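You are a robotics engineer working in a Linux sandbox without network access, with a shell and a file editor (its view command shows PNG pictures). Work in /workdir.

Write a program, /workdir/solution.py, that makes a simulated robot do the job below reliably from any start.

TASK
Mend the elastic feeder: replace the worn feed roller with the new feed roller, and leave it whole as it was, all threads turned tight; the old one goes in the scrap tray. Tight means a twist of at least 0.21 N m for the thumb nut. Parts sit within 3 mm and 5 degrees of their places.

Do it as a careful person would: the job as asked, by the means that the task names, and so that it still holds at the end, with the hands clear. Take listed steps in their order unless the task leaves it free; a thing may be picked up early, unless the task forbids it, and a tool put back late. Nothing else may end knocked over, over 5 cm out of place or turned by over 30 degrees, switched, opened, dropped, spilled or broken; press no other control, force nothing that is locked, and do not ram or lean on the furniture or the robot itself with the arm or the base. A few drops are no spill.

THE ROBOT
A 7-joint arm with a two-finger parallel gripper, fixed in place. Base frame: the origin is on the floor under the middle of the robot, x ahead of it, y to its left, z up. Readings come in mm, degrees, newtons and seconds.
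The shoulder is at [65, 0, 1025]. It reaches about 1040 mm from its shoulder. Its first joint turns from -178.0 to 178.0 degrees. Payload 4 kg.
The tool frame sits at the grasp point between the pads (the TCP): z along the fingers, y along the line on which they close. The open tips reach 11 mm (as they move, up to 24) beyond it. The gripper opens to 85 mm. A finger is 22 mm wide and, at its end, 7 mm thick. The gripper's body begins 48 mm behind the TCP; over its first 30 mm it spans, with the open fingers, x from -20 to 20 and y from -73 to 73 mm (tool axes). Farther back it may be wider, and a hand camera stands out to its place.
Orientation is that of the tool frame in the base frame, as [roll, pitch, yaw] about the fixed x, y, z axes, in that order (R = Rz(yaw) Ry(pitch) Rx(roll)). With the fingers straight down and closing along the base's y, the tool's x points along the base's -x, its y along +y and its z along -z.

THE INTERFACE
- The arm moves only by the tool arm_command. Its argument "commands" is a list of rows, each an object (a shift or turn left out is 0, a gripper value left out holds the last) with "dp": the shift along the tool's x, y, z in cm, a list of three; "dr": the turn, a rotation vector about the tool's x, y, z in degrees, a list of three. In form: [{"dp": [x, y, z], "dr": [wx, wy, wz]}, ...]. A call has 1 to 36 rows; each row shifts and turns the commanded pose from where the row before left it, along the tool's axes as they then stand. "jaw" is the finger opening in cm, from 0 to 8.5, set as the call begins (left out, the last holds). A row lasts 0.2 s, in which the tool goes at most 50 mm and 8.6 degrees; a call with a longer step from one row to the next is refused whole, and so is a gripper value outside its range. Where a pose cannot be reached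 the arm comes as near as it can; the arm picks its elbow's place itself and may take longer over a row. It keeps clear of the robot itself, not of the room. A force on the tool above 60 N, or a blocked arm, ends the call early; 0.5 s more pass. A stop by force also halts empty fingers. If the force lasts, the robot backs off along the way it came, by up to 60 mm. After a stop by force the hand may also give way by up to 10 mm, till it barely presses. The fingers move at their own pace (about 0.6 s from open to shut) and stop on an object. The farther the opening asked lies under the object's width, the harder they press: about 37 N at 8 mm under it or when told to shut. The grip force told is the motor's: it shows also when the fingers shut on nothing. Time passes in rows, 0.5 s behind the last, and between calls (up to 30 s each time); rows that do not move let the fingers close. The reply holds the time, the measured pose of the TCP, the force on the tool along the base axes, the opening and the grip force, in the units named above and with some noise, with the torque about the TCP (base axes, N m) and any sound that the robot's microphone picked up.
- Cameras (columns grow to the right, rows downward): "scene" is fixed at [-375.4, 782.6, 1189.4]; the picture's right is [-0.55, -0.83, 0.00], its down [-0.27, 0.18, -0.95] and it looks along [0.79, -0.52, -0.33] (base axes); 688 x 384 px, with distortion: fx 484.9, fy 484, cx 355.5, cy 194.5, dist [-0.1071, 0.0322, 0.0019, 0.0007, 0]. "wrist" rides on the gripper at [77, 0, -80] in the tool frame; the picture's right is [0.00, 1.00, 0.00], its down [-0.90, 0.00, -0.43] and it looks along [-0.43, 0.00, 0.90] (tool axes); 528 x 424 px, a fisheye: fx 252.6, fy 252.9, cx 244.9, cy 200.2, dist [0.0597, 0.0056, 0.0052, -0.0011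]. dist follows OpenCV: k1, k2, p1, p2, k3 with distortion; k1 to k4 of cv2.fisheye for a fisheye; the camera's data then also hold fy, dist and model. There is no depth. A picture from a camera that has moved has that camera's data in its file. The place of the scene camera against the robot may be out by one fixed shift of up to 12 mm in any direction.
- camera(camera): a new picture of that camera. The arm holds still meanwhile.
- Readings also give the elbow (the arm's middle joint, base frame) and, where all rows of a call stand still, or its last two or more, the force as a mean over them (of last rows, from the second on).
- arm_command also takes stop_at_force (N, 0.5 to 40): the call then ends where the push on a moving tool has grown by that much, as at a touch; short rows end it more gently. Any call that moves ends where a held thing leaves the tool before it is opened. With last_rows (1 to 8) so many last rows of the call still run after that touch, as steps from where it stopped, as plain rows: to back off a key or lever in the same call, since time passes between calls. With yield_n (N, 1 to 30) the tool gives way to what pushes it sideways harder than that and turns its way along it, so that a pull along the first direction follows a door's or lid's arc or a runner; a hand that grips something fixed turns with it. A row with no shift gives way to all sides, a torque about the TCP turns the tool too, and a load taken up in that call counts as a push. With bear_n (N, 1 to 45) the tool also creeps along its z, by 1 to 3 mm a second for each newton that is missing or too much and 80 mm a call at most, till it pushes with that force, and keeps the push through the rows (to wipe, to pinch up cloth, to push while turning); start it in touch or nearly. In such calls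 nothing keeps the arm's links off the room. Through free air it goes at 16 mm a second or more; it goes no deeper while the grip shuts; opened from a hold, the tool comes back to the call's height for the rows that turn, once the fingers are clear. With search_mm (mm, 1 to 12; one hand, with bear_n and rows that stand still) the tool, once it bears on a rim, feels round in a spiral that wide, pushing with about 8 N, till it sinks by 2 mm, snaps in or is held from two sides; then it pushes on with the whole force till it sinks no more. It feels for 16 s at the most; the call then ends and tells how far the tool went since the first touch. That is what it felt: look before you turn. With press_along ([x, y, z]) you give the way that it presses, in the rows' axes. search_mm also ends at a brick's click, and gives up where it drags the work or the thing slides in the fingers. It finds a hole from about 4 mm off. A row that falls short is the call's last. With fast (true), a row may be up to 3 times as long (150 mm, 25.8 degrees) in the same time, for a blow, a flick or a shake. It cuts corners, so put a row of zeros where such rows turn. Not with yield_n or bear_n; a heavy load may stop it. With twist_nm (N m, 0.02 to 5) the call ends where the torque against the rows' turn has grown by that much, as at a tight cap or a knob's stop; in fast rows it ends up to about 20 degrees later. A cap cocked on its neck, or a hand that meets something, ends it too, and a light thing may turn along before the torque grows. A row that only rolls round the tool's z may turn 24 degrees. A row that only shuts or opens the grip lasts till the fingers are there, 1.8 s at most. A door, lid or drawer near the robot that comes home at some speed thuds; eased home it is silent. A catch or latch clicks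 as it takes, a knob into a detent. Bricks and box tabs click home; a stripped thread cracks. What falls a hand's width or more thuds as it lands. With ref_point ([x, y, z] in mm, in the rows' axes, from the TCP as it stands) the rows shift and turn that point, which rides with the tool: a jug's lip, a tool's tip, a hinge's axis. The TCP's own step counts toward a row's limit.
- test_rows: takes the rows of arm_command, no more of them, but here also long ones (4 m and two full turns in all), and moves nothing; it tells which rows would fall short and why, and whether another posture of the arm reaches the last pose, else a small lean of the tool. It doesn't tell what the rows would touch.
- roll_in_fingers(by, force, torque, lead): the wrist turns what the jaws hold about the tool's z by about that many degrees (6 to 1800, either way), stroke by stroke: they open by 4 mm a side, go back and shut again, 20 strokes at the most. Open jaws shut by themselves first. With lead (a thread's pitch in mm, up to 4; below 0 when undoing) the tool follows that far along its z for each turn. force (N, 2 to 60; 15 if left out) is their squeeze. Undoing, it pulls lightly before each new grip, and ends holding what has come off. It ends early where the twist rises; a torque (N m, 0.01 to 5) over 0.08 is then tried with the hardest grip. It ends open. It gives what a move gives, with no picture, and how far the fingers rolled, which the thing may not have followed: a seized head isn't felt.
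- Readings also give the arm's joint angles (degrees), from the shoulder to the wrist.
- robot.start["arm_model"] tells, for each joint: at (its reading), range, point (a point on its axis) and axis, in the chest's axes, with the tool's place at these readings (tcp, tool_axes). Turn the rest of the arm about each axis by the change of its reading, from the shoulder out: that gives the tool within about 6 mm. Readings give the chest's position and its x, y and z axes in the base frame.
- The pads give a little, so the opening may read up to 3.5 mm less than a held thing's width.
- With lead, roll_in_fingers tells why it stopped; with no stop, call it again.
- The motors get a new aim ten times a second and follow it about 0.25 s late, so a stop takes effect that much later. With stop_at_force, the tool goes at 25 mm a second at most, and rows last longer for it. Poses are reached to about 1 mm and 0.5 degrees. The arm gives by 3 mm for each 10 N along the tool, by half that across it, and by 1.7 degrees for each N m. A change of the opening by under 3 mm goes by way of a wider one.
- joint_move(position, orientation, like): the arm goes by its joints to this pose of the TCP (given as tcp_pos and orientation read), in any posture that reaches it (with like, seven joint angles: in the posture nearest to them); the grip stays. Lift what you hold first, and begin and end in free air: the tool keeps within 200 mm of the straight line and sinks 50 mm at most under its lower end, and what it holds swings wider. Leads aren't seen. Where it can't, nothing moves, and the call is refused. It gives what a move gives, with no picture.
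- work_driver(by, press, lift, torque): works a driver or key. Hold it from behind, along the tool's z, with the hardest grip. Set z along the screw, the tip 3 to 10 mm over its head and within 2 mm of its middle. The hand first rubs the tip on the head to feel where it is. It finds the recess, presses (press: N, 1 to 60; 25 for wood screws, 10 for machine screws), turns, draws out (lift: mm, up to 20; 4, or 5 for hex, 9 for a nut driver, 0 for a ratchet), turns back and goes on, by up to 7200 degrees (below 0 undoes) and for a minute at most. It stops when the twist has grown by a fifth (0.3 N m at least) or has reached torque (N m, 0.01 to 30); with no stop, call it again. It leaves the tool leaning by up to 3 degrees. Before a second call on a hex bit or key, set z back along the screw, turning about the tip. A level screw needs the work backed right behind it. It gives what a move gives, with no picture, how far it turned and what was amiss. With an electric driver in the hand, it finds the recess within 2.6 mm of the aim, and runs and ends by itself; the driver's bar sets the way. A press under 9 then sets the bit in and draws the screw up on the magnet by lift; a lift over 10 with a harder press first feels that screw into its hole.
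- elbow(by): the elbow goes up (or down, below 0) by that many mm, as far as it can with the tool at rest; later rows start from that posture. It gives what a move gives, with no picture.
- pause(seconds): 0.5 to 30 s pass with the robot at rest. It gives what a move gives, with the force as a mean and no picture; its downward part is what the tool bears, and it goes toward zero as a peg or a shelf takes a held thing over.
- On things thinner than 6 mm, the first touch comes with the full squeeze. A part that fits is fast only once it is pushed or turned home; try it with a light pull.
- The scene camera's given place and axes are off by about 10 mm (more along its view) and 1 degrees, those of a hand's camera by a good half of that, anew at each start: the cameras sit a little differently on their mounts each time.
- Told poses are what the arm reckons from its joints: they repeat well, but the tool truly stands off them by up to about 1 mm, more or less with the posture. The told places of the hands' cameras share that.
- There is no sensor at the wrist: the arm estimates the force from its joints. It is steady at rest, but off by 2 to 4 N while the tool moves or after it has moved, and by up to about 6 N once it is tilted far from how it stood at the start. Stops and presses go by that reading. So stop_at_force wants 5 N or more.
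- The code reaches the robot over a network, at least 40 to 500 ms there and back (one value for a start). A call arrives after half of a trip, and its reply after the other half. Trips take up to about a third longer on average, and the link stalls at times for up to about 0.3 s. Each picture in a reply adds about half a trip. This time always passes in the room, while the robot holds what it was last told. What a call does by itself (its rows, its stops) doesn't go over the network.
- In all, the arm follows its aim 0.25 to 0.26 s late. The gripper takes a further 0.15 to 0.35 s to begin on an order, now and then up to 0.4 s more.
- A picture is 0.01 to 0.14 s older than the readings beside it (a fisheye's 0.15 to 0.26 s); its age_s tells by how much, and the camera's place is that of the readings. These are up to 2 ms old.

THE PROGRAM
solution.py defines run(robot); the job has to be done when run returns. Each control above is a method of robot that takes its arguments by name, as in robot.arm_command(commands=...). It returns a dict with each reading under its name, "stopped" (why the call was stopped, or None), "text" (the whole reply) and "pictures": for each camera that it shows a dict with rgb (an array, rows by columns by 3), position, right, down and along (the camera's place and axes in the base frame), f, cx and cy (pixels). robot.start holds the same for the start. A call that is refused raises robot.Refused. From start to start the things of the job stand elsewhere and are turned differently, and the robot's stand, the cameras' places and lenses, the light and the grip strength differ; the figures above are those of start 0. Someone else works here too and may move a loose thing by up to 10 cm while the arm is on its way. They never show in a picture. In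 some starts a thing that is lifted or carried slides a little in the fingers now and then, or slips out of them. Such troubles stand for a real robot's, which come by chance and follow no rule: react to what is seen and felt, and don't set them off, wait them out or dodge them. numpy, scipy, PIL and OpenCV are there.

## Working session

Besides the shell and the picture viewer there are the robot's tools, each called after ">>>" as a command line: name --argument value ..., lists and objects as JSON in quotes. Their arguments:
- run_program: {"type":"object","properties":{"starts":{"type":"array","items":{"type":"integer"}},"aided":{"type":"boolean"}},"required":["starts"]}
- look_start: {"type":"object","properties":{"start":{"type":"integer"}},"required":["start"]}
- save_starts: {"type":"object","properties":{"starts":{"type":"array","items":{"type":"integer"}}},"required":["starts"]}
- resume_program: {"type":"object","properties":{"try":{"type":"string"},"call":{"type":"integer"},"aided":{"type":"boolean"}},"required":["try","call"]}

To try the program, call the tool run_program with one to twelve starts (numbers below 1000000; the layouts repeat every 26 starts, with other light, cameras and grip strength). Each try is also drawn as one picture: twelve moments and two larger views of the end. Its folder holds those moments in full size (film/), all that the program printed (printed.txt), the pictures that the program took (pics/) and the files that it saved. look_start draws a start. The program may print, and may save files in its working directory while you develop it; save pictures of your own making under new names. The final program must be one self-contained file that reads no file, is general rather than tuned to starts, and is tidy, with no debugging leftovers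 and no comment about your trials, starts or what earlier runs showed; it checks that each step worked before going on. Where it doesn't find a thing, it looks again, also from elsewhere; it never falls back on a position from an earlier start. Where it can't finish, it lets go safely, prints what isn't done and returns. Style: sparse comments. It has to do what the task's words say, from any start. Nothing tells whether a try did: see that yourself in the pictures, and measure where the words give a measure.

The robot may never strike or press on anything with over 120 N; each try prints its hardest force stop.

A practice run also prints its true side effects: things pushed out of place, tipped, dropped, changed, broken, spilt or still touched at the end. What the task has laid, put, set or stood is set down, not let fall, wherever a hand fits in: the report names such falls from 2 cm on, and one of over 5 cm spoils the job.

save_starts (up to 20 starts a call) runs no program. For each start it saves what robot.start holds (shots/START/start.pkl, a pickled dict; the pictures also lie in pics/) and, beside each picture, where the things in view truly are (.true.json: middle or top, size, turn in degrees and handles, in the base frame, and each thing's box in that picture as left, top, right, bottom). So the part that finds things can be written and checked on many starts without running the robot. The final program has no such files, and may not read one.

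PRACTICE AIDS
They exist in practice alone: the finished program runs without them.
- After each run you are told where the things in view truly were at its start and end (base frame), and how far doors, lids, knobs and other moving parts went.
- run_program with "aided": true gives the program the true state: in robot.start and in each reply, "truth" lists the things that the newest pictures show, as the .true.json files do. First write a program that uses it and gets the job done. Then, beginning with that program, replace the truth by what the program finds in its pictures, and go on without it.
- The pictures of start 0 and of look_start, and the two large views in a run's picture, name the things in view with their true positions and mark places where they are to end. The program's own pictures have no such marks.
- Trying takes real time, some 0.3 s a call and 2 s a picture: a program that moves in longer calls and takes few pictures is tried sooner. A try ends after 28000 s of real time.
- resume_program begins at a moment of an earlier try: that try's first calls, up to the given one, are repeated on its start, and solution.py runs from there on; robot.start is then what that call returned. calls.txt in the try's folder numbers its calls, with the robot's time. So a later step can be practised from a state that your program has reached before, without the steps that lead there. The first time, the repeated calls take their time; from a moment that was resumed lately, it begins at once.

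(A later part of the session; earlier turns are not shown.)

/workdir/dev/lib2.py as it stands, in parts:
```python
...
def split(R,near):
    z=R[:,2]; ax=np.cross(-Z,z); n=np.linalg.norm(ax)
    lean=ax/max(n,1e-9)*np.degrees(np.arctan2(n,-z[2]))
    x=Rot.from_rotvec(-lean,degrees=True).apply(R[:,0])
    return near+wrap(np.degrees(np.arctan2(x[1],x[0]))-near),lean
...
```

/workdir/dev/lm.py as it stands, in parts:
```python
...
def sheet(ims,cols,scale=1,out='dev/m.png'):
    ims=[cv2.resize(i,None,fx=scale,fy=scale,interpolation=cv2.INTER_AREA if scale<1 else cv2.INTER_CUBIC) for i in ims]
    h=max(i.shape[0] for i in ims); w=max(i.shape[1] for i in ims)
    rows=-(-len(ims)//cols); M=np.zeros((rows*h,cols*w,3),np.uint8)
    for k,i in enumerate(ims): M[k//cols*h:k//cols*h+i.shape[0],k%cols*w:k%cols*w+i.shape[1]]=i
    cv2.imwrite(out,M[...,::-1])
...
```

View /workdir/dev/m.png

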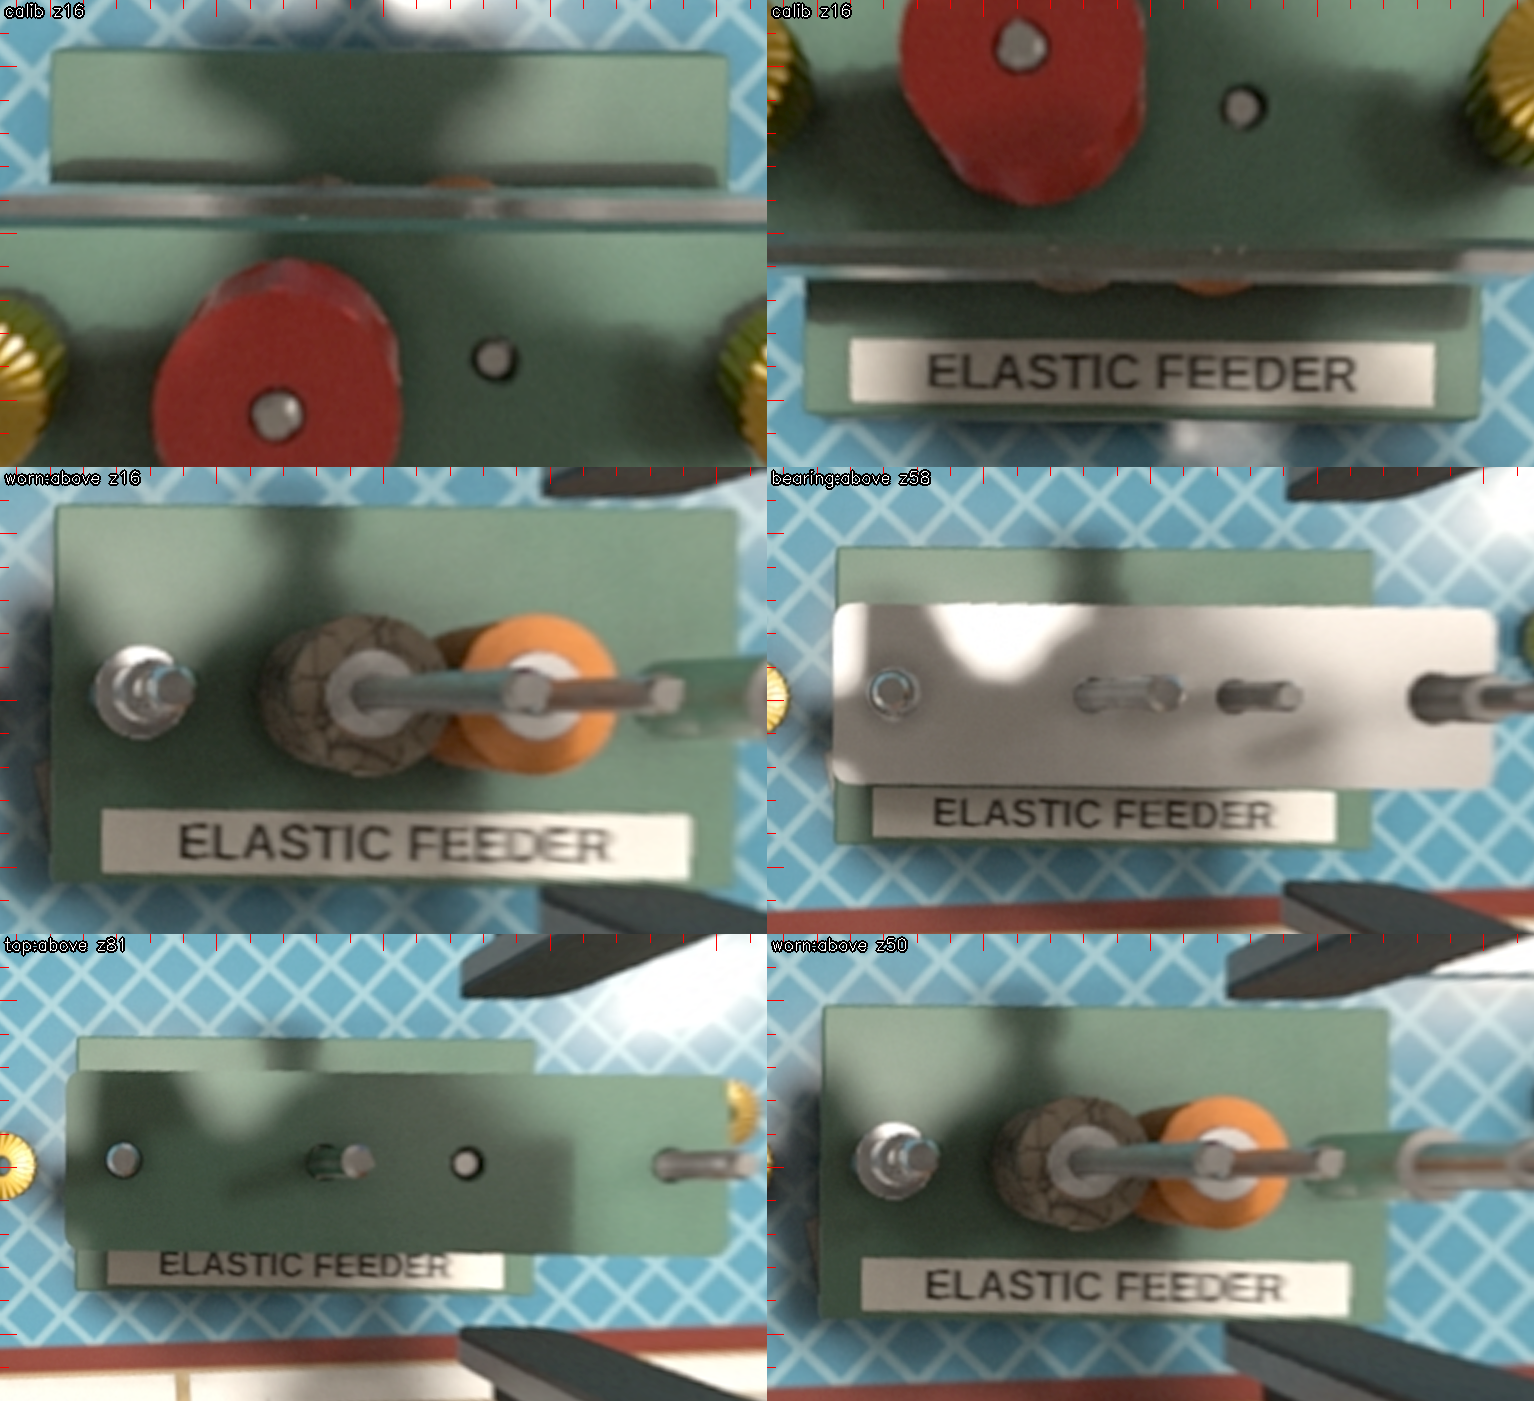

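```bash
mkdir -p /workdir/src; cd /workdir; cat > src/a_geometry.py <<'E'
"""Replaces the worn feed roller of the elastic feeder. Lengths in mm, angles in degrees."""
import cv2
import numpy as np
from scipy import ndimage
from scipy.spatial.transform import Rotation

UP = np.array([0.0, 0.0, 1.0])
inv = np.linalg.inv
norm = np.linalg.norm


class Failed(Exception):
    pass


# ---------------------------------------------------------------- poses (4 x 4)

def pose(shift=(0, 0, 0), turn=(0, 0, 0)):
    m = np.eye(4)
    m[:3, :3] = Rotation.from_rotvec(turn, degrees=True).as_matrix()
    m[:3, 3] = shift
    return m


def upright(place, yaw):
    return pose(place, (0, 0, yaw))


def apply(m, points):
    return points @ m[:3, :3].T + m[:3, 3]


def turn_of(m):
    return Rotation.from_matrix(m[:3, :3]).as_rotvec(degrees=True)


def yaw_of(m):
    return np.degrees(np.arctan2(m[1, 0], m[0, 0]))


def tilt_of(m):
    return np.degrees(np.arccos(min(1.0, abs(m[2, 2]))))


def wrap(angle, period=360):
    return (angle + period / 2) % period - period / 2


def heading(angle):
    return np.array([np.cos(np.radians(angle)), np.sin(np.radians(angle)), 0.0])


def gap(a, b):
    return np.hypot(a[0] - b[0], a[1] - b[1])


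def finger_reach(opening):
    return np.interp(opening, [0, 30, 40, 52.5, 65, 85], [24.3, 23.9, 22.8, 20.8, 18.1, 11.3])


# ---------------------------------------------------------------- shapes
# An edge is an array of (point, tangent); a solid is (centre, half sizes, is it round).

def ring(radius, z, u=0.0):
    a = np.linspace(0, 2 * np.pi, max(16, int(radius * 2.4)), endpoint=False)
    c, s, o = np.cos(a), np.sin(a), 0 * a
    return np.stack([np.c_[u + radius * c, radius * s, o + z], np.c_[-s, c, o]], 1)


def rim(a, b, z, corner, v=0.0):
    sides = []
    for side in (-1, 1):
        t = np.linspace(corner - a, a - corner, int(a / 2))
        sides += [[(x, v + side * b, z), (1, 0, 0)] for x in t]
        t = np.linspace(corner - b, b - corner, int(b / 1.5))
        sides += [[(side * a, v + y, z), (0, 1, 0)] for y in t]
    return np.array(sides, float)


def teeth(z):
    tooth = np.array([[(21.3, 0, z), (0, 1, 0)],
                      [(18.9 * np.cos(0.131), 18.9 * np.sin(0.131), z), (-0.131, 1, 0)]])
    return np.concatenate([tooth @ upright((0, 0, 0), a)[:3, :3].T for a in range(0, 360, 15)])


def rod(radius, low, high, u=0.0):
    return np.array([u, 0, (low + high) / 2]), np.array([radius, radius, (high - low) / 2]), True


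def block(low, high):
    return np.add(low, high) / 2, np.abs(np.subtract(high, low)) / 2, False


def hand_solids(opening):
    y, tip = opening / 2, finger_reach(opening)
    solids = [block((-38, -45, -100), (38, 45, -47))]
    for s in (-1, 1):
        solids += [block((-12.5, s * (y - 0.7), tip - 42), (12.5, s * (y + 10), tip + 1.5)),
                   block((-15, s * (y + 4), tip - 50), (15, s * (y + 24), tip - 26)),
                   block((-21, s * min(y - 3, 22), -60), (21, s * 80, tip - 41))]
    return solids


def hidden(points, eye, solids):
    """Which points lie behind one of the solids, seen from the eye."""
    ray = eye - points
    ray[np.abs(ray) < 1e-6] = 1e-6
    out = np.zeros(len(points), bool)
    for centre, half, is_round in solids:
        p = points - centre
        t0, t1 = (-half - p) / ray, (half - p) / ray
        enter, leave = np.minimum(t0, t1).max(1), np.maximum(t0, t1).min(1)
        if is_round:
            a, b = (ray[:, :2] ** 2).sum(1), (p[:, :2] * ray[:, :2]).sum(1)
            root = np.sqrt(np.maximum(b * b - a * ((p[:, :2] ** 2).sum(1) - half[0] ** 2), 0))
            enter, leave = np.maximum(enter, (-b - root) / a), np.minimum(leave, (-b + root) / a)
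        out |= np.minimum(leave, 1) > np.maximum(enter, 0) + 1e-6
    return out


class Kind:
    """A flat-topped thing; its origin is the middle of its underside."""

    def __init__(self, length, width, height, colour, top, lower=(), bite=1.5, pitch=None):
        self.length, self.width, self.height = length, width, height
        self.round = length == width
        self.colour, self.bite = colour, bite
        self.pitch = pitch if self.round else 180
        self.top = top
        self.edges = np.concatenate([*top, *lower])
        a, b = length / 2 - 0.6, width / 2 - 0.6
        self.solid = rod(b, 0.1, height - 0.1) if self.round else block((-a, -b, 0.1), (a, b, height - 0.1))


def plate(colour, post_hole):
    holes = [ring(post_hole if abs(u) > 50 else 4.4, 8, u) for u in (-78, -20.5, 20.5, 78)]
    return Kind(190, 52, 8, colour, [rim(95, 26, 8, 7), np.concatenate(holes)], [rim(95, 26, 0, 7)], 1.0)


def roller(colour):
    return Kind(40, 40, 30, colour, [ring(20, 30), ring(10.2, 30), ring(4.4, 30)], [ring(20, 0)], 17.0)


WHEEL = Kind(44, 44, 18, 'red', [ring(22, 18), ring(4.4, 18)], [ring(22, 0)], 2.0)
NUT = Kind(30, 30, 15, 'brass', [ring(14.6, 15), ring(4.2, 15)], [ring(14.6, 0)], 2.0)
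GEAR = Kind(40, 40, 12, 'pale', [teeth(12), ring(4.4, 12)], [], 1.5, 15)
TOP_PLATE, BEARING_PLATE = plate('green', 4.5), plate('pale', 7.4)
NEW_ROLLER, WORN_ROLLER = roller('black'), roller('brown')
BASE = Kind(200, 112, 16, 'green', [rim(99.7, 55.7, 15.5, 4), rim(86.5, 9.5, 16.2, 2, -42.5)], [rim(100, 56, 0.5, 4)])
TRAY = Kind(120, 100, 32, 'yellow', [rim(60, 50, 32, 9)], [rim(60, 50, 0, 9)])
FRAME_EDGES = np.concatenate([ring(20, 46, 20.5), ring(10.2, 46, 20.5)])
FRAME_SOLIDS = [rod(19.4, 16, 45.9, 20.5), rod(5, 16, 101, -20.5), rod(5, 16, 79, 20.5)] + [
    rod(r, 16, z, u) for u in (-78, 78) for r, z in ((12, 50), (7.5, 73), (4.1, 96))]


class Part:
    def __init__(self, name, kind, u, z):
        self.name, self.kind = name, kind
        self.seat = pose((u, 0, z))
        self.seated = True
        self.place = None
E
cat > src/b_vision.py <<'E'


# ---------------------------------------------------------------- vision

class View:
    """A picture, with the camera's pose and the hand that stands in it."""

    def __init__(self, picture, camera, tool=None, opening=85.0):
        self.picture, self.camera, self.tool, self.opening = picture, camera, tool, opening
        self.rgb = cv2.GaussianBlur(picture['rgb'].astype(np.float32), (0, 0), 0.7)

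    def project(self, points, camera=None):
        pic, k = self.picture, self.picture['dist']
        q = apply(inv(self.camera if camera is None else camera), points)
        if pic.get('model') == 'fisheye':
            r = np.hypot(q[..., 0], q[..., 1]) + 1e-9
            t = np.arctan2(r, q[..., 2])
            scale = t * np.polyval([k[3], k[2], k[1], k[0], 1], t * t) / r
            x, y, inside = q[..., 0] * scale, q[..., 1] * scale, t < 1.12
        else:
            depth = np.maximum(q[..., 2], 1e-3)
            a, b = q[..., 0] / depth, q[..., 1] / depth
            r2 = np.minimum(a * a + b * b, 2)
            scale = np.polyval([k[4], k[1], k[0], 1], r2)
            x = a * scale + 2 * k[2] * a * b + k[3] * (r2 + 2 * a * a)
            y = b * scale + 2 * k[3] * a * b + k[2] * (r2 + 2 * b * b)
            inside = r2 < 1.2
        uv = np.stack([pic['f'] * x + pic['cx'], pic.get('fy', pic['f']) * y + pic['cy']], -1)
        uv[~inside] = -1000
        return uv

    def sees(self, points, bodies=()):
        """Which points are in the picture and not behind the hand or the (pose, solids) given."""
        flat = points.reshape(-1, 3)
        uv = self.project(flat)
        seen = ((uv > 3) & (uv < np.array(self.rgb.shape[1::-1]) - 4)).all(1)
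        if self.tool is not None:
            bodies = [*bodies, (self.tool, hand_solids(self.opening))]
        for m, solids in bodies:
            back = inv(m)
            seen[seen] = ~hidden(apply(back, flat[seen]), apply(back, self.camera[:3, 3]), solids)
        return seen.reshape(points.shape[:-1])

    def sample(self, uv):
        return cv2.remap(self.rgb, uv.astype(np.float32), None, cv2.INTER_LINEAR)

    def edge_shifts(self, uv, normal, reach):
        """For each point the step along its normal to the best edge near by, and its strength."""
        steps = np.arange(-reach - 1, reach + 1.1, 0.5)
        line = uv[:, None] + steps[:, None] * normal[:, None]
        along = normal[:, None, ::-1] * (1, -1)
        profile = sum(self.sample(line + t * along) for t in (-0.8, 0, 0.8)) / 3
        slope = norm(profile[:, 2:] - profile[:, :-2], axis=2)
        left, mid, right = slope[:, :-2], slope[:, 1:-1], slope[:, 2:]
        strength = mid / (profile[:, 2:-2].mean(2) + 30)
        strength = strength / np.hypot(strength, 0.15) * ((mid >= left) & (mid > right))
        best = np.argmax(strength * np.exp(-0.5 * (steps[2:-2] / reach) ** 2), 1)
        at = np.arange(len(uv)), best
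        peak = 0.25 * (left[at] - right[at]) / np.minimum(left[at] - 2 * mid[at] + right[at], -1e-6)
        return steps[2:-2][best] + np.clip(peak, -0.25, 0.25), strength[at]


def colour_mask(rgb, colour):
    rgb = rgb + 6.0
    red, blue = np.log(rgb[..., 0] / rgb[..., 1]), np.log(rgb[..., 2] / rgb[..., 1])
    light = rgb.max(-1)
    return {'mat': lambda: (red < -0.2) & (blue > 0.05) & (blue < 0.45) & (light > 40),
            'green': lambda: (red < -0.06) & (blue < 0.05) & (blue > -0.4),
            'red': lambda: red > 0.6,
            'brass': lambda: (blue < -0.45) & (red > 0) & (red < 0.6),
            'yellow': lambda: (blue < -0.6) & (red > 0) & (red < 0.4),
            'pale': lambda: (red > -0.15) & (red < 0.3) & (blue > -0.4) & (blue < 0.2) & (light > 45),
            'brown': lambda: (red > -0.1) & (red < 0.45) & (blue > -0.5) & (blue < 0.15) & (light < 160),
            'black': lambda: (np.abs(red) < 0.3) & (np.abs(blue) < 0.3) & (light < 85)}[colour]()


def fit_edges(shots, model, spread, reaches=(5, 3, 2, 2)):
    """Fits model edges to pictures.

    shots: (view, edges in the body's frame); model(x): a (camera, body) pair of poses for each
    shot; spread: how far each parameter may be from zero. Gives x and the share of edges found.
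    """
    spread = np.asarray(spread, float)
    x = np.zeros(len(spread))

    def pixels(x, step=0.0):
        return [view.project(apply(body, edges[:, 0] + step * edges[:, 1]), camera)
                for (view, edges), (camera, body) in zip(shots, model(x))]

    if any(len(edges) < 8 for _, edges in shots):
        return x, 0.0
    for reach in reaches:
        found = []
        for (view, _), uv, ahead in zip(shots, pixels(x), pixels(x, 0.2)):
            normal = (ahead - uv)[:, ::-1] * (1, -1)
            normal /= norm(normal, axis=1, keepdims=True) + 1e-9
            found.append((normal, *view.edge_shifts(uv, normal, reach)))
        normal, shift, strength = map(np.concatenate, zip(*found))
        uv = np.concatenate(pixels(x))
        slopes = np.stack([((np.concatenate(pixels(x + d)) - uv) * normal).sum(1) / 0.01
                           for d in 0.01 * np.eye(len(x))], 1).clip(-50, 50)
        step = np.zeros(len(x))
        for scale in np.geomspace(reach, max(0.6, reach / 4), 5):
            weight = 0.5 * strength ** 2 / (1 + ((shift - slopes @ step) / scale) ** 2) ** 2
            step = np.linalg.solve(slopes.T @ (weight[:, None] * slopes) + np.diag(spread ** -2),
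                                   slopes.T @ (weight * shift) - x / spread ** 2)
        x = x + step
    return x, float(np.mean(strength * np.exp(-0.5 * (shift - slopes @ step) ** 2)))
E
cat > dev/build.py <<'E'
import glob,sys
code=''.join(open(f).read() for f in sorted(glob.glob('/workdir/src/[a-y]_*.py')))
open('/workdir/dev/core.py','w').write(code)
if len(sys.argv)>1:
    extra=''.join(open(f).read() for f in sys.argv[2:])
    open('/workdir/solution.py','w').write(code+extra)
E
python3 dev/build.py
cat > dev/dims.py <<'E'
import sys,pickle; sys.path.insert(0,'/workdir/dev')
from core import *; from lm import sheet,label
np.set_printoptions(precision=2,suppress=True,linewidth=200)
def tool_of(r):
    m=np.eye(4); m[:3,:3]=Rotation.from_euler('xyz',r['orientation'],degrees=True).as_matrix(); m[:3,3]=r['tcp_pos']; return m
def cam_of(p):
    m=np.eye(4); m[:3,:3]=Rotation.from_matrix(np.array([p['right'],p['down'],p['along']]).T).as_matrix(); m[:3,3]=p['position']; return m
def mkparts():
    return dict(wheel=Part('wheel',WHEEL,-20.5,81),nutA=Part('nutA',NUT,-78,81),nutB=Part('nutB',NUT,78,81),top=Part('top',TOP_PLATE,0,73),gearA=Part('gearA',GEAR,-20.5,58),gearB=Part('gearB',GEAR,20.5,58),bearing=Part('bearing',BEARING_PLATE,0,50),worn=Part('worn',WORN_ROLLER,-20.5,16))
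def feeder_model(parts):
    E=[*BASE.top,BASE.edges[sum(map(len,BASE.top)):],FRAME_EDGES]; names=['base','label','basebot','pinch']; S=[BASE.solid]+FRAME_SOLIDS
    for n,p in parts.items():
        k=p.kind; S.append((k.solid[0]+p.seat[:3,3],*k.solid[1:]))
        if k is GEAR: continue
        for i,e in enumerate([*k.top,k.edges[sum(map(len,k.top)):]]):
            e=e.copy(); e[:,0]+=p.seat[:3,3]; E.append(e); names.append(n.rstrip('AB')+str(i))
    return np.concatenate(E),np.concatenate([[n]*len(e) for n,e in zip(names,E)]),S
def draw(v,P,sc=2,col=(255,0,255),im=None):
    if im is None: im=cv2.resize((255*(v.picture['rgb']/255.)**0.75).astype(np.uint8),None,fx=sc,fy=sc,interpolation=cv2.INTER_CUBIC)
    for q in v.project(P): cv2.circle(im,tuple(np.round(((q+.5)*sc-.5)*16).astype(int)),16,col,-1,cv2.LINE_AA,4)
    return im
def truth_frame(truth):
    off={'elastic feeder base':[0],'pinch roller':[20.5],'bearing plate':[0],'top plate':[0],'hand wheel':[-20.5],'worn feed roller':[-20.5],'gear':[-20.5,20.5],'thumb nut':[-78,78]}
    b=[t for t in truth if t['name']=='elastic feeder base'][0]
    c=np.array(b['centre'][:2]); u=heading(b['yaw'])[:2]; A=[];B=[]
    for t in truth:
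        if t['name'] in off:
            q=np.array(t['centre'][:2]); o=min(off[t['name']],key=lambda o:norm(c+u*o-q))
            if norm(c+u*o-q)<3: A.append([1,o]);B.append(q)
    x=np.linalg.lstsq(np.array(A,float),np.array(B),rcond=None)[0]
    return upright([*x[0],704.],b['yaw']+np.clip(wrap(np.degrees(np.arctan2(x[1][1],x[1][0]))-b['yaw']),-.5,.5))
def load(run):
    L=pickle.load(open(f'/workdir/runs/{run}/log.pkl','rb')); L=[e for e in L if e['pic']['model']=='fisheye']
    ms=[inv(tool_of(e['r']))@cam_of(e['pic']) for e in L]
    M=np.eye(4); M[:3,3]=np.mean([m[:3,3] for m in ms],0); M[:3,:3]=Rotation.from_matrix([m[:3,:3] for m in ms]).mean().as_matrix()
    for e in L: e['view']=View(e['pic'],cam_of(e['pic']),cam_of(e['pic'])@inv(M),e['r']['gripper_width'])
    return L,M
def calib(L,M,tags=('calib',),show=False,zs=0.01):
    V=[e['view'] for e in L if e['tag'] in tags]; F=truth_frame(L[6]['truth']); F0=F.copy()
    E,N,S=feeder_model(mkparts())
    for reaches in ((14,12,10,8),(8,6,4,3),(3,2,2,2)):
        for v in V: v.camera=v.tool@M
        vis=[v.sees(apply(F,E[:,0]),[(F,S)]) for v in V]
        x,q=fit_edges([(v,E[m]) for v,m in zip(V,vis)],lambda x:[(v.tool@M@pose(x[:3],x[3:6]),F@pose(x[6:9],(x[10],x[11],x[9]))) for v in V],[5,5,5,1,1,1,10,10,zs,3,.1,.1],reaches)
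        M=M@pose(x[:3],x[3:6]); F=F@pose(x[6:9],(x[10],x[11],x[9]))
    for e in L: e['view'].camera=e['view'].tool@M
    if show: sheet([draw(v,apply(F,E[m,0]),1.5) for v,m in zip(V,vis)][-4:],2)
    return M,F,F0,q
if __name__=='__main__':
    import glob
    for run in sorted(glob.glob('runs/01[01]_*')):
        run=run[5:]; L,M0=load(run); M,F,F0,q=calib(L,M0,show=True); d=inv(M0)@M
        print(run,'q %.2f'%q,'mount',M[:3,3],turn_of(d),'feeder err',F[:3,3]-F0[:3,3],'%.2f'%wrap(yaw_of(F)-yaw_of(F0)),'%.2f'%tilt_of(F))
E
time python3 dev/dims.py
```

```text
010_start0 q 0.59 mount [ 75.02  -0.11 -80.47] [-0.37 -0.08  0.09] feeder err [ 0.49 -0.12 -0.  ] -0.98 0.17
010_start12 q 0.67 mount [ 80.29  -0.03 -82.86] [-0.39  0.1  -0.01] feeder err [-0.38  0.34  0.  ] -0.43 0.10
010_start16 q 0.61 mount [ 76.28  -6.23 -73.07] [-0.06 -0.19  0.15] feeder err [-1.37  1.21  0.  ] -0.19 0.22
010_start17 q 0.67 mount [ 80.77  -2.68 -91.15] [-0.35  0.36 -0.02] feeder err [0.3  0.06 0.  ] -0.27 0.14
010_start19 q 0.58 mount [ 78.93   2.23 -88.45] [-0.71 -0.72 -0.33] feeder err [-0.22 -0.5   0.  ] 0.12 0.13
010_start22 q 0.66 mount [ 81.12   3.15 -93.58] [-0.12 -0.44  0.16] feeder err [-0.7   0.16  0.  ] -0.22 0.21
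010_start23 q 0.67 mount [ 79.77  -4.54 -87.72] [-0.35  0.6   0.16] feeder err [ 0.07  0.66 -0.  ] -0.20 0.11
010_start25 q 0.63 mount [ 82.17  -2.74 -83.05] [ 0.04  0.17 -0.1 ] feeder err [-0.12 -0.45  0.  ] -0.93 0.08
010_start4 q 0.67 mount [ 76.99  -3.9  -75.9 ] [-0.65 -0.17 -0.1 ] feeder err [-0.26  0.11  0.  ] -0.38 0.15
010_start5 q 0.64 mount [ 76.53  -1.   -69.53] [-0.76  0.22  0.24] feeder err [-0.1   0.15  0.  ] 0.13 0.21
010_start7 q 0.63 mount [ 76.29  -2.63 -74.74] [ 0.3   0.26 -1.11] feeder err [0.21 0.59 0.  ] 0.79 0.21
010_start8 q 0.67 mount [ 75.4   -4.43 -79.17] [ 0.56 -0.3   0.44] feeder err [ 0.3  -0.63  0.  ] -0.40 0.09
011_start17 q 0.66 mount [ 80.03  -1.61 -91.31] [-0.18  0.15  0.16] feeder err [ 0.65 -0.04  0.  ] -0.36 0.10
011_start22 q 0.67 mount [ 81.78   1.6  -93.5 ] [-0.14 -0.04 -0.16] feeder err [-0.5   0.03 -0.  ] 0.25 0.11
011_start23 q 0.67 mount [ 79.61  -4.16 -87.94] [-0.31  0.39  0.21] feeder err [-0.26  0.64  0.  ] -0.22 0.15
011_start7 q 0.62 mount [ 75.99  -1.81 -74.54] [ 0.37  0.05 -0.25] feeder err [0.11 0.37 0.  ] -0.16 0.16
011_start8 q 0.64 mount [ 76.08  -6.95 -78.73] [ 0.27  0.46 -0.48] feeder err [ 0.54 -0.9   0.  ] 0.73 0.14
real	0m7.777s
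user	0m6.828s
sys	0m0.887s
```

View /workdir/dev/m.png

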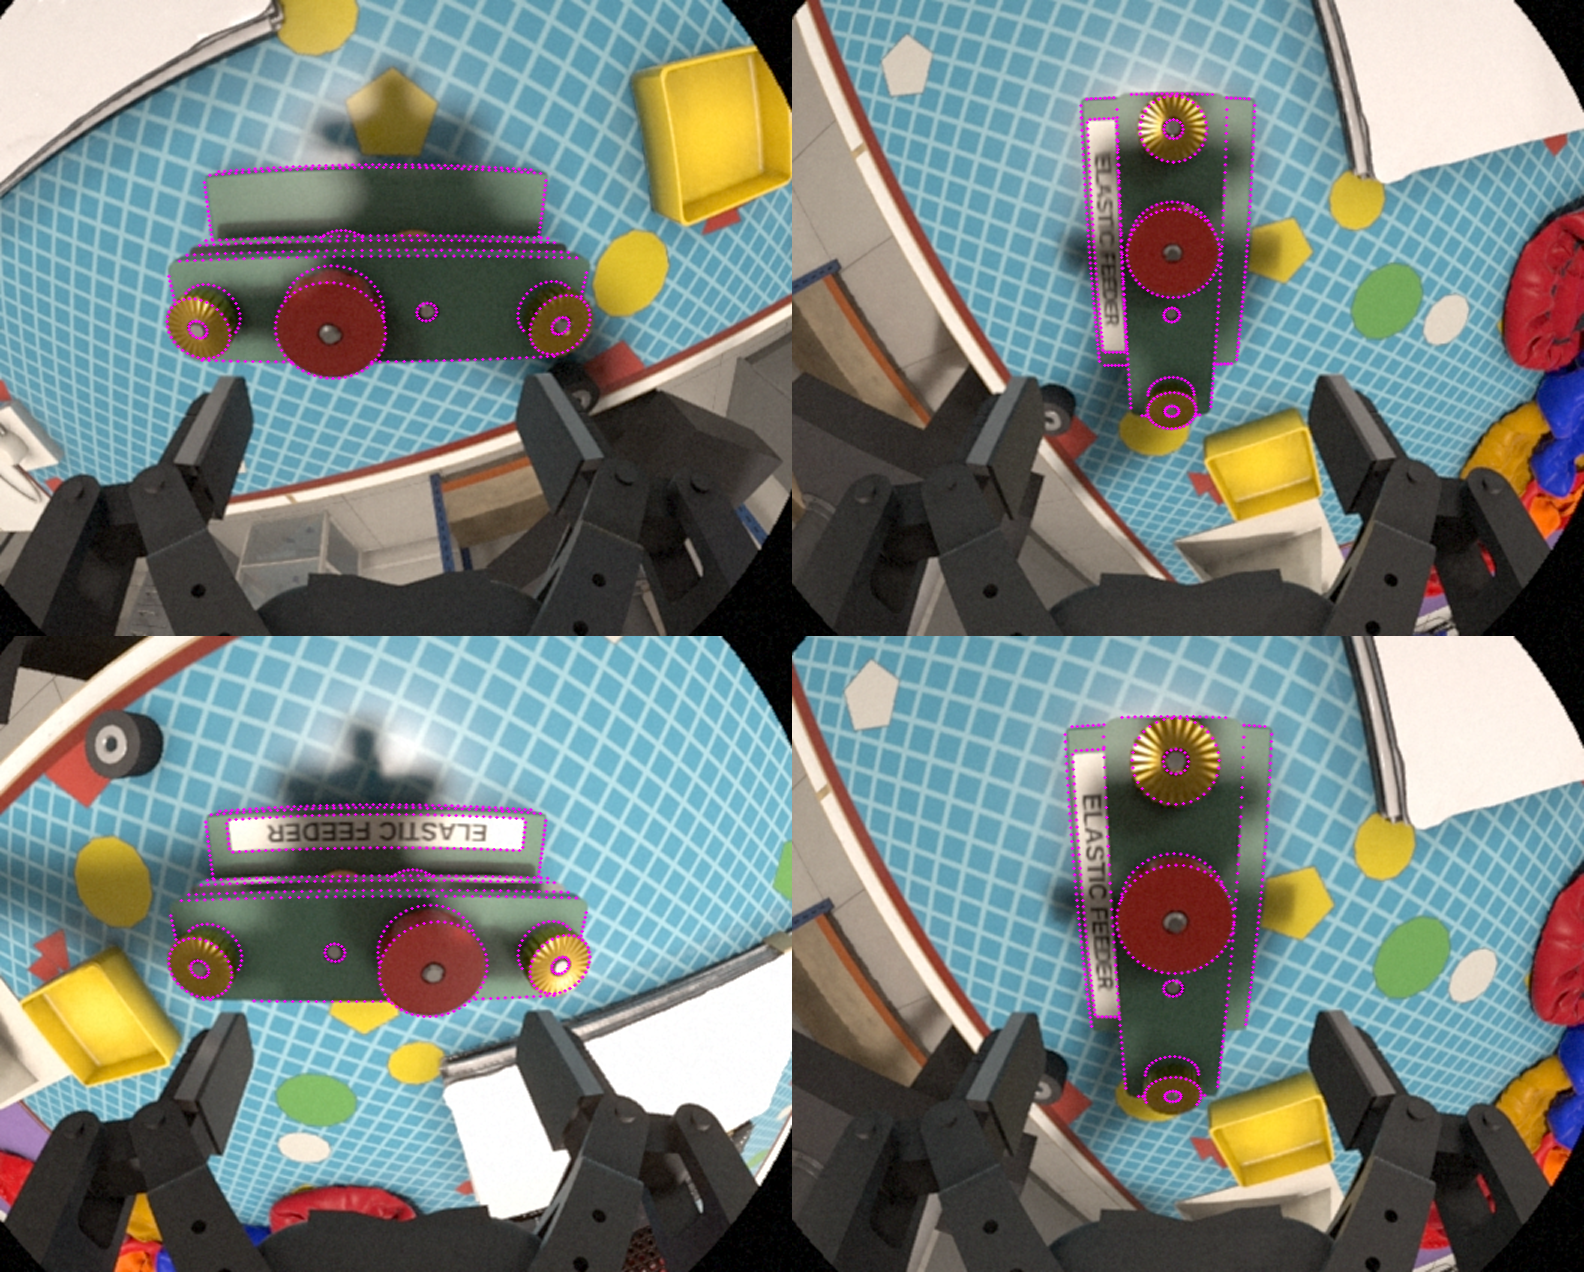

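```bash
cd /workdir; cat > dev/dims2.py <<'E'
from dims import *
import glob
order=['wheel','nutA','nutB','top','gearA','gearB','bearing','worn']
res={}
for run in ['011_start7','011_start8','011_start22','011_start23','011_start17']:
    L,M0=load(run); M,F,F0,q=calib(L,M0,('calib','survey'))
    print(run,'q %.2f'%q,'mount',M[:3,3],turn_of(inv(M0)@M),'feeder err',F[:3,3]-F0[:3,3],'%.2f'%wrap(yaw_of(F)-yaw_of(F0)))
    shots=[];meta=[];G=[]
    views=[(e['view'],order) for e in L if e['tag'] in('calib','survey')]+[(e['view'],order[order.index(e['tag'].split(':')[0]):]) for e in L if e['tag'].endswith(':above')]
    for i,(v,names) in enumerate(views):
        P=mkparts(); E,N,S=feeder_model({n:P[n] for n in names}); m=v.sees(apply(F,E[:,0]),[(F,S)])
        for g in np.unique(N):
            e=E[N==g]
            sub=[(e,m[N==g])]
            if g.startswith('nut'): sub=[(e[e[:,0,0]*s>0],m[N==g][e[:,0,0]*s>0]) for s in(-1,1)]
            if g in('top1','bearing1'): sub=[(e[abs(e[:,0,0]-u)<12],m[N==g][abs(e[:,0,0]-u)<12]) for u in(-78,-20.5,20.5,78)]
            if g=='pinch': sub=[(e[:48],m[N==g][:48])]
            for ee,mm in sub:
                if mm.sum()<8: continue
                if g not in G: G.append(g)
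                c=(ee[:,0].max(0)+ee[:,0].min(0))/2; h=(ee[:,0].max(0)-ee[:,0].min(0))/2
                shots.append((v,ee[mm])); meta.append((i,G.index(g),c,h))
    nv=len(views)
    def model(x):
        out=[]; Mx=M@pose(x[:3],x[3:6]); Fx=F@pose(x[6:9],(x[10],x[11],x[9]))
        cams=[views[i][0].tool@pose(x[12+3*i:15+3*i])@Mx for i in range(nv)]
        for i,g,c,h in meta:
            a,b,z,dv=x[12+3*nv+4*g:][:4]
            if abs(h[0]-h[1])<1: b=a
            B=np.diag([1+a/h[0],1+b/h[1],1,1]); B[:3,3]=c-B[:3,:3]@c+[0,dv,z]
            out.append((cams[i],Fx@B))
        return out
    sp=[5,5,5,1,1,1,10,10,.01,3,.1,.1]+[.3]*(3*nv)+sum([[.5,.5,.5 if g not in('top0','wheel0','bearing0') else .1,1 if g=='label' else .001] for g in G],[])
    x,q=fit_edges(shots,model,sp,(3,2,2))
    print('   q %.2f'%q,x[:12],'pose noise',x[12:12+3*nv].std())
    for k,g in enumerate(G): res.setdefault(g,[]).append(x[12+3*nv+4*k:][:4])
for g,v in res.items(): print('%-9s'%g,len(v),np.mean(v,0),np.std(v,0))
E
cd dev; time python3 dims2.py
```

```text
011_start7 q 0.63 mount [ 75.61  -2.14 -74.83] [ 0.51  0.14 -0.34] feeder err [0.22 0.36 0.  ] -0.01
   q 0.68 [-0.03 -0.48  0.06 -0.08 -0.01  0.01 -0.03  0.15 -0.   -0.01  0.06 -0.01] pose noise 0.12181469364920802
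011_start8 q 0.64 mount [ 75.43  -4.15 -79.01] [ 0.53 -0.43  0.21] feeder err [ 0.37 -0.62 -0.  ] -0.15
   q 0.70 [-0.03  0.1   0.24  0.04 -0.01 -0.02 -0.01  0.1  -0.    0.03  0.03 -0.  ] pose noise 0.15895910861750623
011_start22 q 0.68 mount [ 82.02   2.49 -93.19] [-0.24 -0.28  0.08] feeder err [-0.62  0.02 -0.  ] -0.05
   q 0.70 [-0.06  0.18  0.12  0.03  0.01  0.02  0.07  0.14  0.   -0.05  0.02  0.02] pose noise 0.11309036724410594
011_start23 q 0.67 mount [ 79.26  -4.73 -87.85] [-0.22  0.56  0.08] feeder err [-0.14  0.64 -0.  ] -0.04
   q 0.72 [ 0.26 -0.27  0.1  -0.04 -0.05 -0.    0.01  0.08  0.    0.01 -0.    0.  ] pose noise 0.1087921339823469
011_start17 q 0.66 mount [ 80.07  -1.74 -91.25] [-0.2   0.2  -0.12] feeder err [ 0.63 -0.03  0.  ] -0.08
   q 0.71 [-0.17 -0.34 -0.08 -0.06  0.01  0.06  0.13  0.08  0.   -0.1   0.05 -0.02] pose noise 0.09566043886960722
base      5 [ 0.18  0.05  0.16 -0.  ] [0.05 0.09 0.19 0.  ]
basebot   5 [-0.17 -0.11  0.31  0.  ] [0.24 0.02 0.11 0.  ]
bearing0  5 [0.06 0.09 0.04 0.  ] [0.03 0.09 0.01 0.  ]
bearing2  5 [ 0.08  0.25 -0.21 -0.  ] [0.1  0.08 0.09 0.  ]
label     5 [-1.18 -0.34  0.03 -0.53] [0.06 0.05 0.06 0.04]
nut0      5 [ 0.37  0.   -0.22 -0.  ] [0.02 0.   0.09 0.  ]
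nut1      5 [ 0.15  0.   -0.49 -0.  ] [0.28 0.   0.08 0.  ]
nut2      5 [-0.08  0.    0.02 -0.  ] [0.05 0.   0.07 0.  ]
top0      5 [ 0.01 -0.01 -0.02  0.  ] [0.05 0.02 0.01 0.  ]
top1      5 [-0.05  0.   -0.02  0.  ] [0.78 0.   0.2  0.  ]
top2      5 [ 0.11  0.11  0.   -0.  ] [0.21 0.1  0.09 0.  ]
wheel0    5 [-0.31  0.   -0.01 -0.  ] [0.02 0.   0.01 0.  ]
wheel2    5 [-0.84  0.    0.35  0.  ] [0.08 0.   0.04 0.  ]
worn3     5 [-0.15  0.    0.05  0.  ] [0.01 0.   0.01 0.  ]
pinch     5 [-0.13  0.   -0.16 -0.  ] [0.07 0.   0.03 0.  ]
worn0     5 [-0.06  0.   -0.09 -0.  ] [0.09 0.   0.03 0.  ]
worn1     5 [ 0.24  0.   -0.02  0.  ] [0.07 0.   0.02 0.  ]
real	0m17.469s
user	0m18.779s
sys	0m0.612s
```

```bash
cd /workdir; python3 - <<'E'
import re
s=open('src/a_geometry.py').read()
s=s.replace("[ring(20, 30), ring(10.2, 30), ring(4.4, 30)], [ring(20, 0)]","[ring(19.9, 30), ring(10.4, 30), ring(4.4, 30)], [ring(19.9, 0)]")
s=s.replace("[ring(22, 18), ring(4.4, 18)], [ring(22, 0)]","[ring(21.7, 18), ring(4.4, 18)], [ring(21.2, 0.3)]")
s=s.replace("[ring(14.6, 15), ring(4.2, 15)], [ring(14.6, 0)]","[ring(14.9, 14.8), ring(4.3, 14.8)], [ring(14.5, 0)]")
s=s.replace("[rim(99.7, 55.7, 15.5, 4), rim(86.5, 9.5, 16.2, 2, -42.5)], [rim(100, 56, 0.5, 4)]","[rim(99.9, 55.8, 15.7, 4), rim(85.3, 9.15, 16.2, 2, -43)], [rim(99.9, 55.9, 0.8, 4)]")
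s=s.replace("ring(20, 46, 20.5), ring(10.2, 46, 20.5)","ring(19.9, 46, 20.5), ring(10.4, 46, 20.5)")
s=s.replace("""        a, b = length / 2 - 0.6, width / 2 - 0.6
""","""        a, b = length / 2 - 1.2, width / 2 - 1.2
""")
s=s.replace("rod(b, 0.1, height - 0.1) if self.round else block((-a, -b, 0.1), (a, b, height - 0.1))","rod(b, 0.1, height - 0.5) if self.round else block((-a, -b, 0.1), (a, b, height - 0.5))")
open('src/a_geometry.py','w').write(s)
E
python3 dev/build.py
cat > dev/cols.py <<'E'
from dims import *
NAME={'wheel':('hand wheel',WHEEL),'nutA':('thumb nut',NUT),'nutB':('thumb nut',NUT),'top':('top plate',TOP_PLATE),'gearA':('gear',GEAR),'gearB':('gear',GEAR),'bearing':('bearing plate',BEARING_PLATE),'worn':('worn feed roller',WORN_ROLLER),'new':('feed roller',NEW_ROLLER)}
def tpose(e,n):
    name,k=NAME[n]; l=[t for t in e['truth'] if t['name']==name]
    if not l: return None
    t=min(l,key=lambda t:norm(np.array(t['centre'])-e['view'].tool[:3,3])); return upright(np.array(t['centre'])-UP*k.height/2,t['yaw']),t['tilt']
RUNS=['011_start7','011_start8','011_start22','011_start23','011_start17']
def cload(run):
    L,M0=load(run); M,F,F0,q=calib(L,M0,('calib','survey')); return L,M,F
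if __name__=='__main__':
  out={}
  for run in RUNS:
    L,M,F=cload(run)
    for e in L:
        if e['tag'].split(':')[-1] not in('fetch','parked','hover','lifted'): continue
        n=e['tag'].split(':')[0]; k=NAME[n][1]; T=tpose(e,n)
        if T is None: continue
        r=np.random.rand(400,2)*2-1; P=np.c_[r*[k.length/2-2,k.width/2-2],np.full(400,k.height)]
        if k.round: P=P[(norm(P[:,:2],axis=1)<k.width/2-2.5)&(norm(P[:,:2],axis=1)>(12 if k.height==30 else 6))]
        c=e['view'].sample(e['view'].project(apply(T[0],P))[None])[0]; f=colour_mask(c,k.colour).mean(); c=c+6
        out.setdefault(n.rstrip('AB'),[]).append([*np.median(np.log(c[:,[0,2]]/c[:,[1]]),0),np.median(c.max(1)),f])
  for n,v in out.items(): print('%-8s'%n,np.min(v,0),np.median(v,0),np.max(v,0))
E
cd dev; python3 cols.py
```

```text
wheel    [ 0.71 -0.22 43.82  0.68] [ 1.17 -0.14 75.29  1.  ] [  1.43  -0.07 120.28   1.  ]
nut      [ 0.25 -1.52 40.32  1.  ] [ 0.33 -1.26 65.5   1.  ] [  0.42  -1.09 119.03   1.  ]
top      [-0.39 -0.26 38.67  0.96] [-0.34 -0.22 48.49  1.  ] [-0.19 -0.17 64.19  1.  ]
gear     [ 0.02 -0.21 54.55  0.92] [  0.08  -0.19 100.3    1.  ] [  0.13  -0.13 168.26   1.  ]
bearing  [-0.01 -0.11 69.31  0.95] [ 0.06 -0.08 86.29  0.97] [  0.1   -0.03 160.57   0.99]
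worn     [ 0.   -0.24  6.    0.96] [ 0.15 -0.23 49.77  1.  ] [ 0.19  0.   88.12  1.  ]
new      [-0.01 -0.11 11.77  0.92] [ 0.06 -0.08 17.4   1.  ] [ 0.12 -0.   30.66  1.  ]
```

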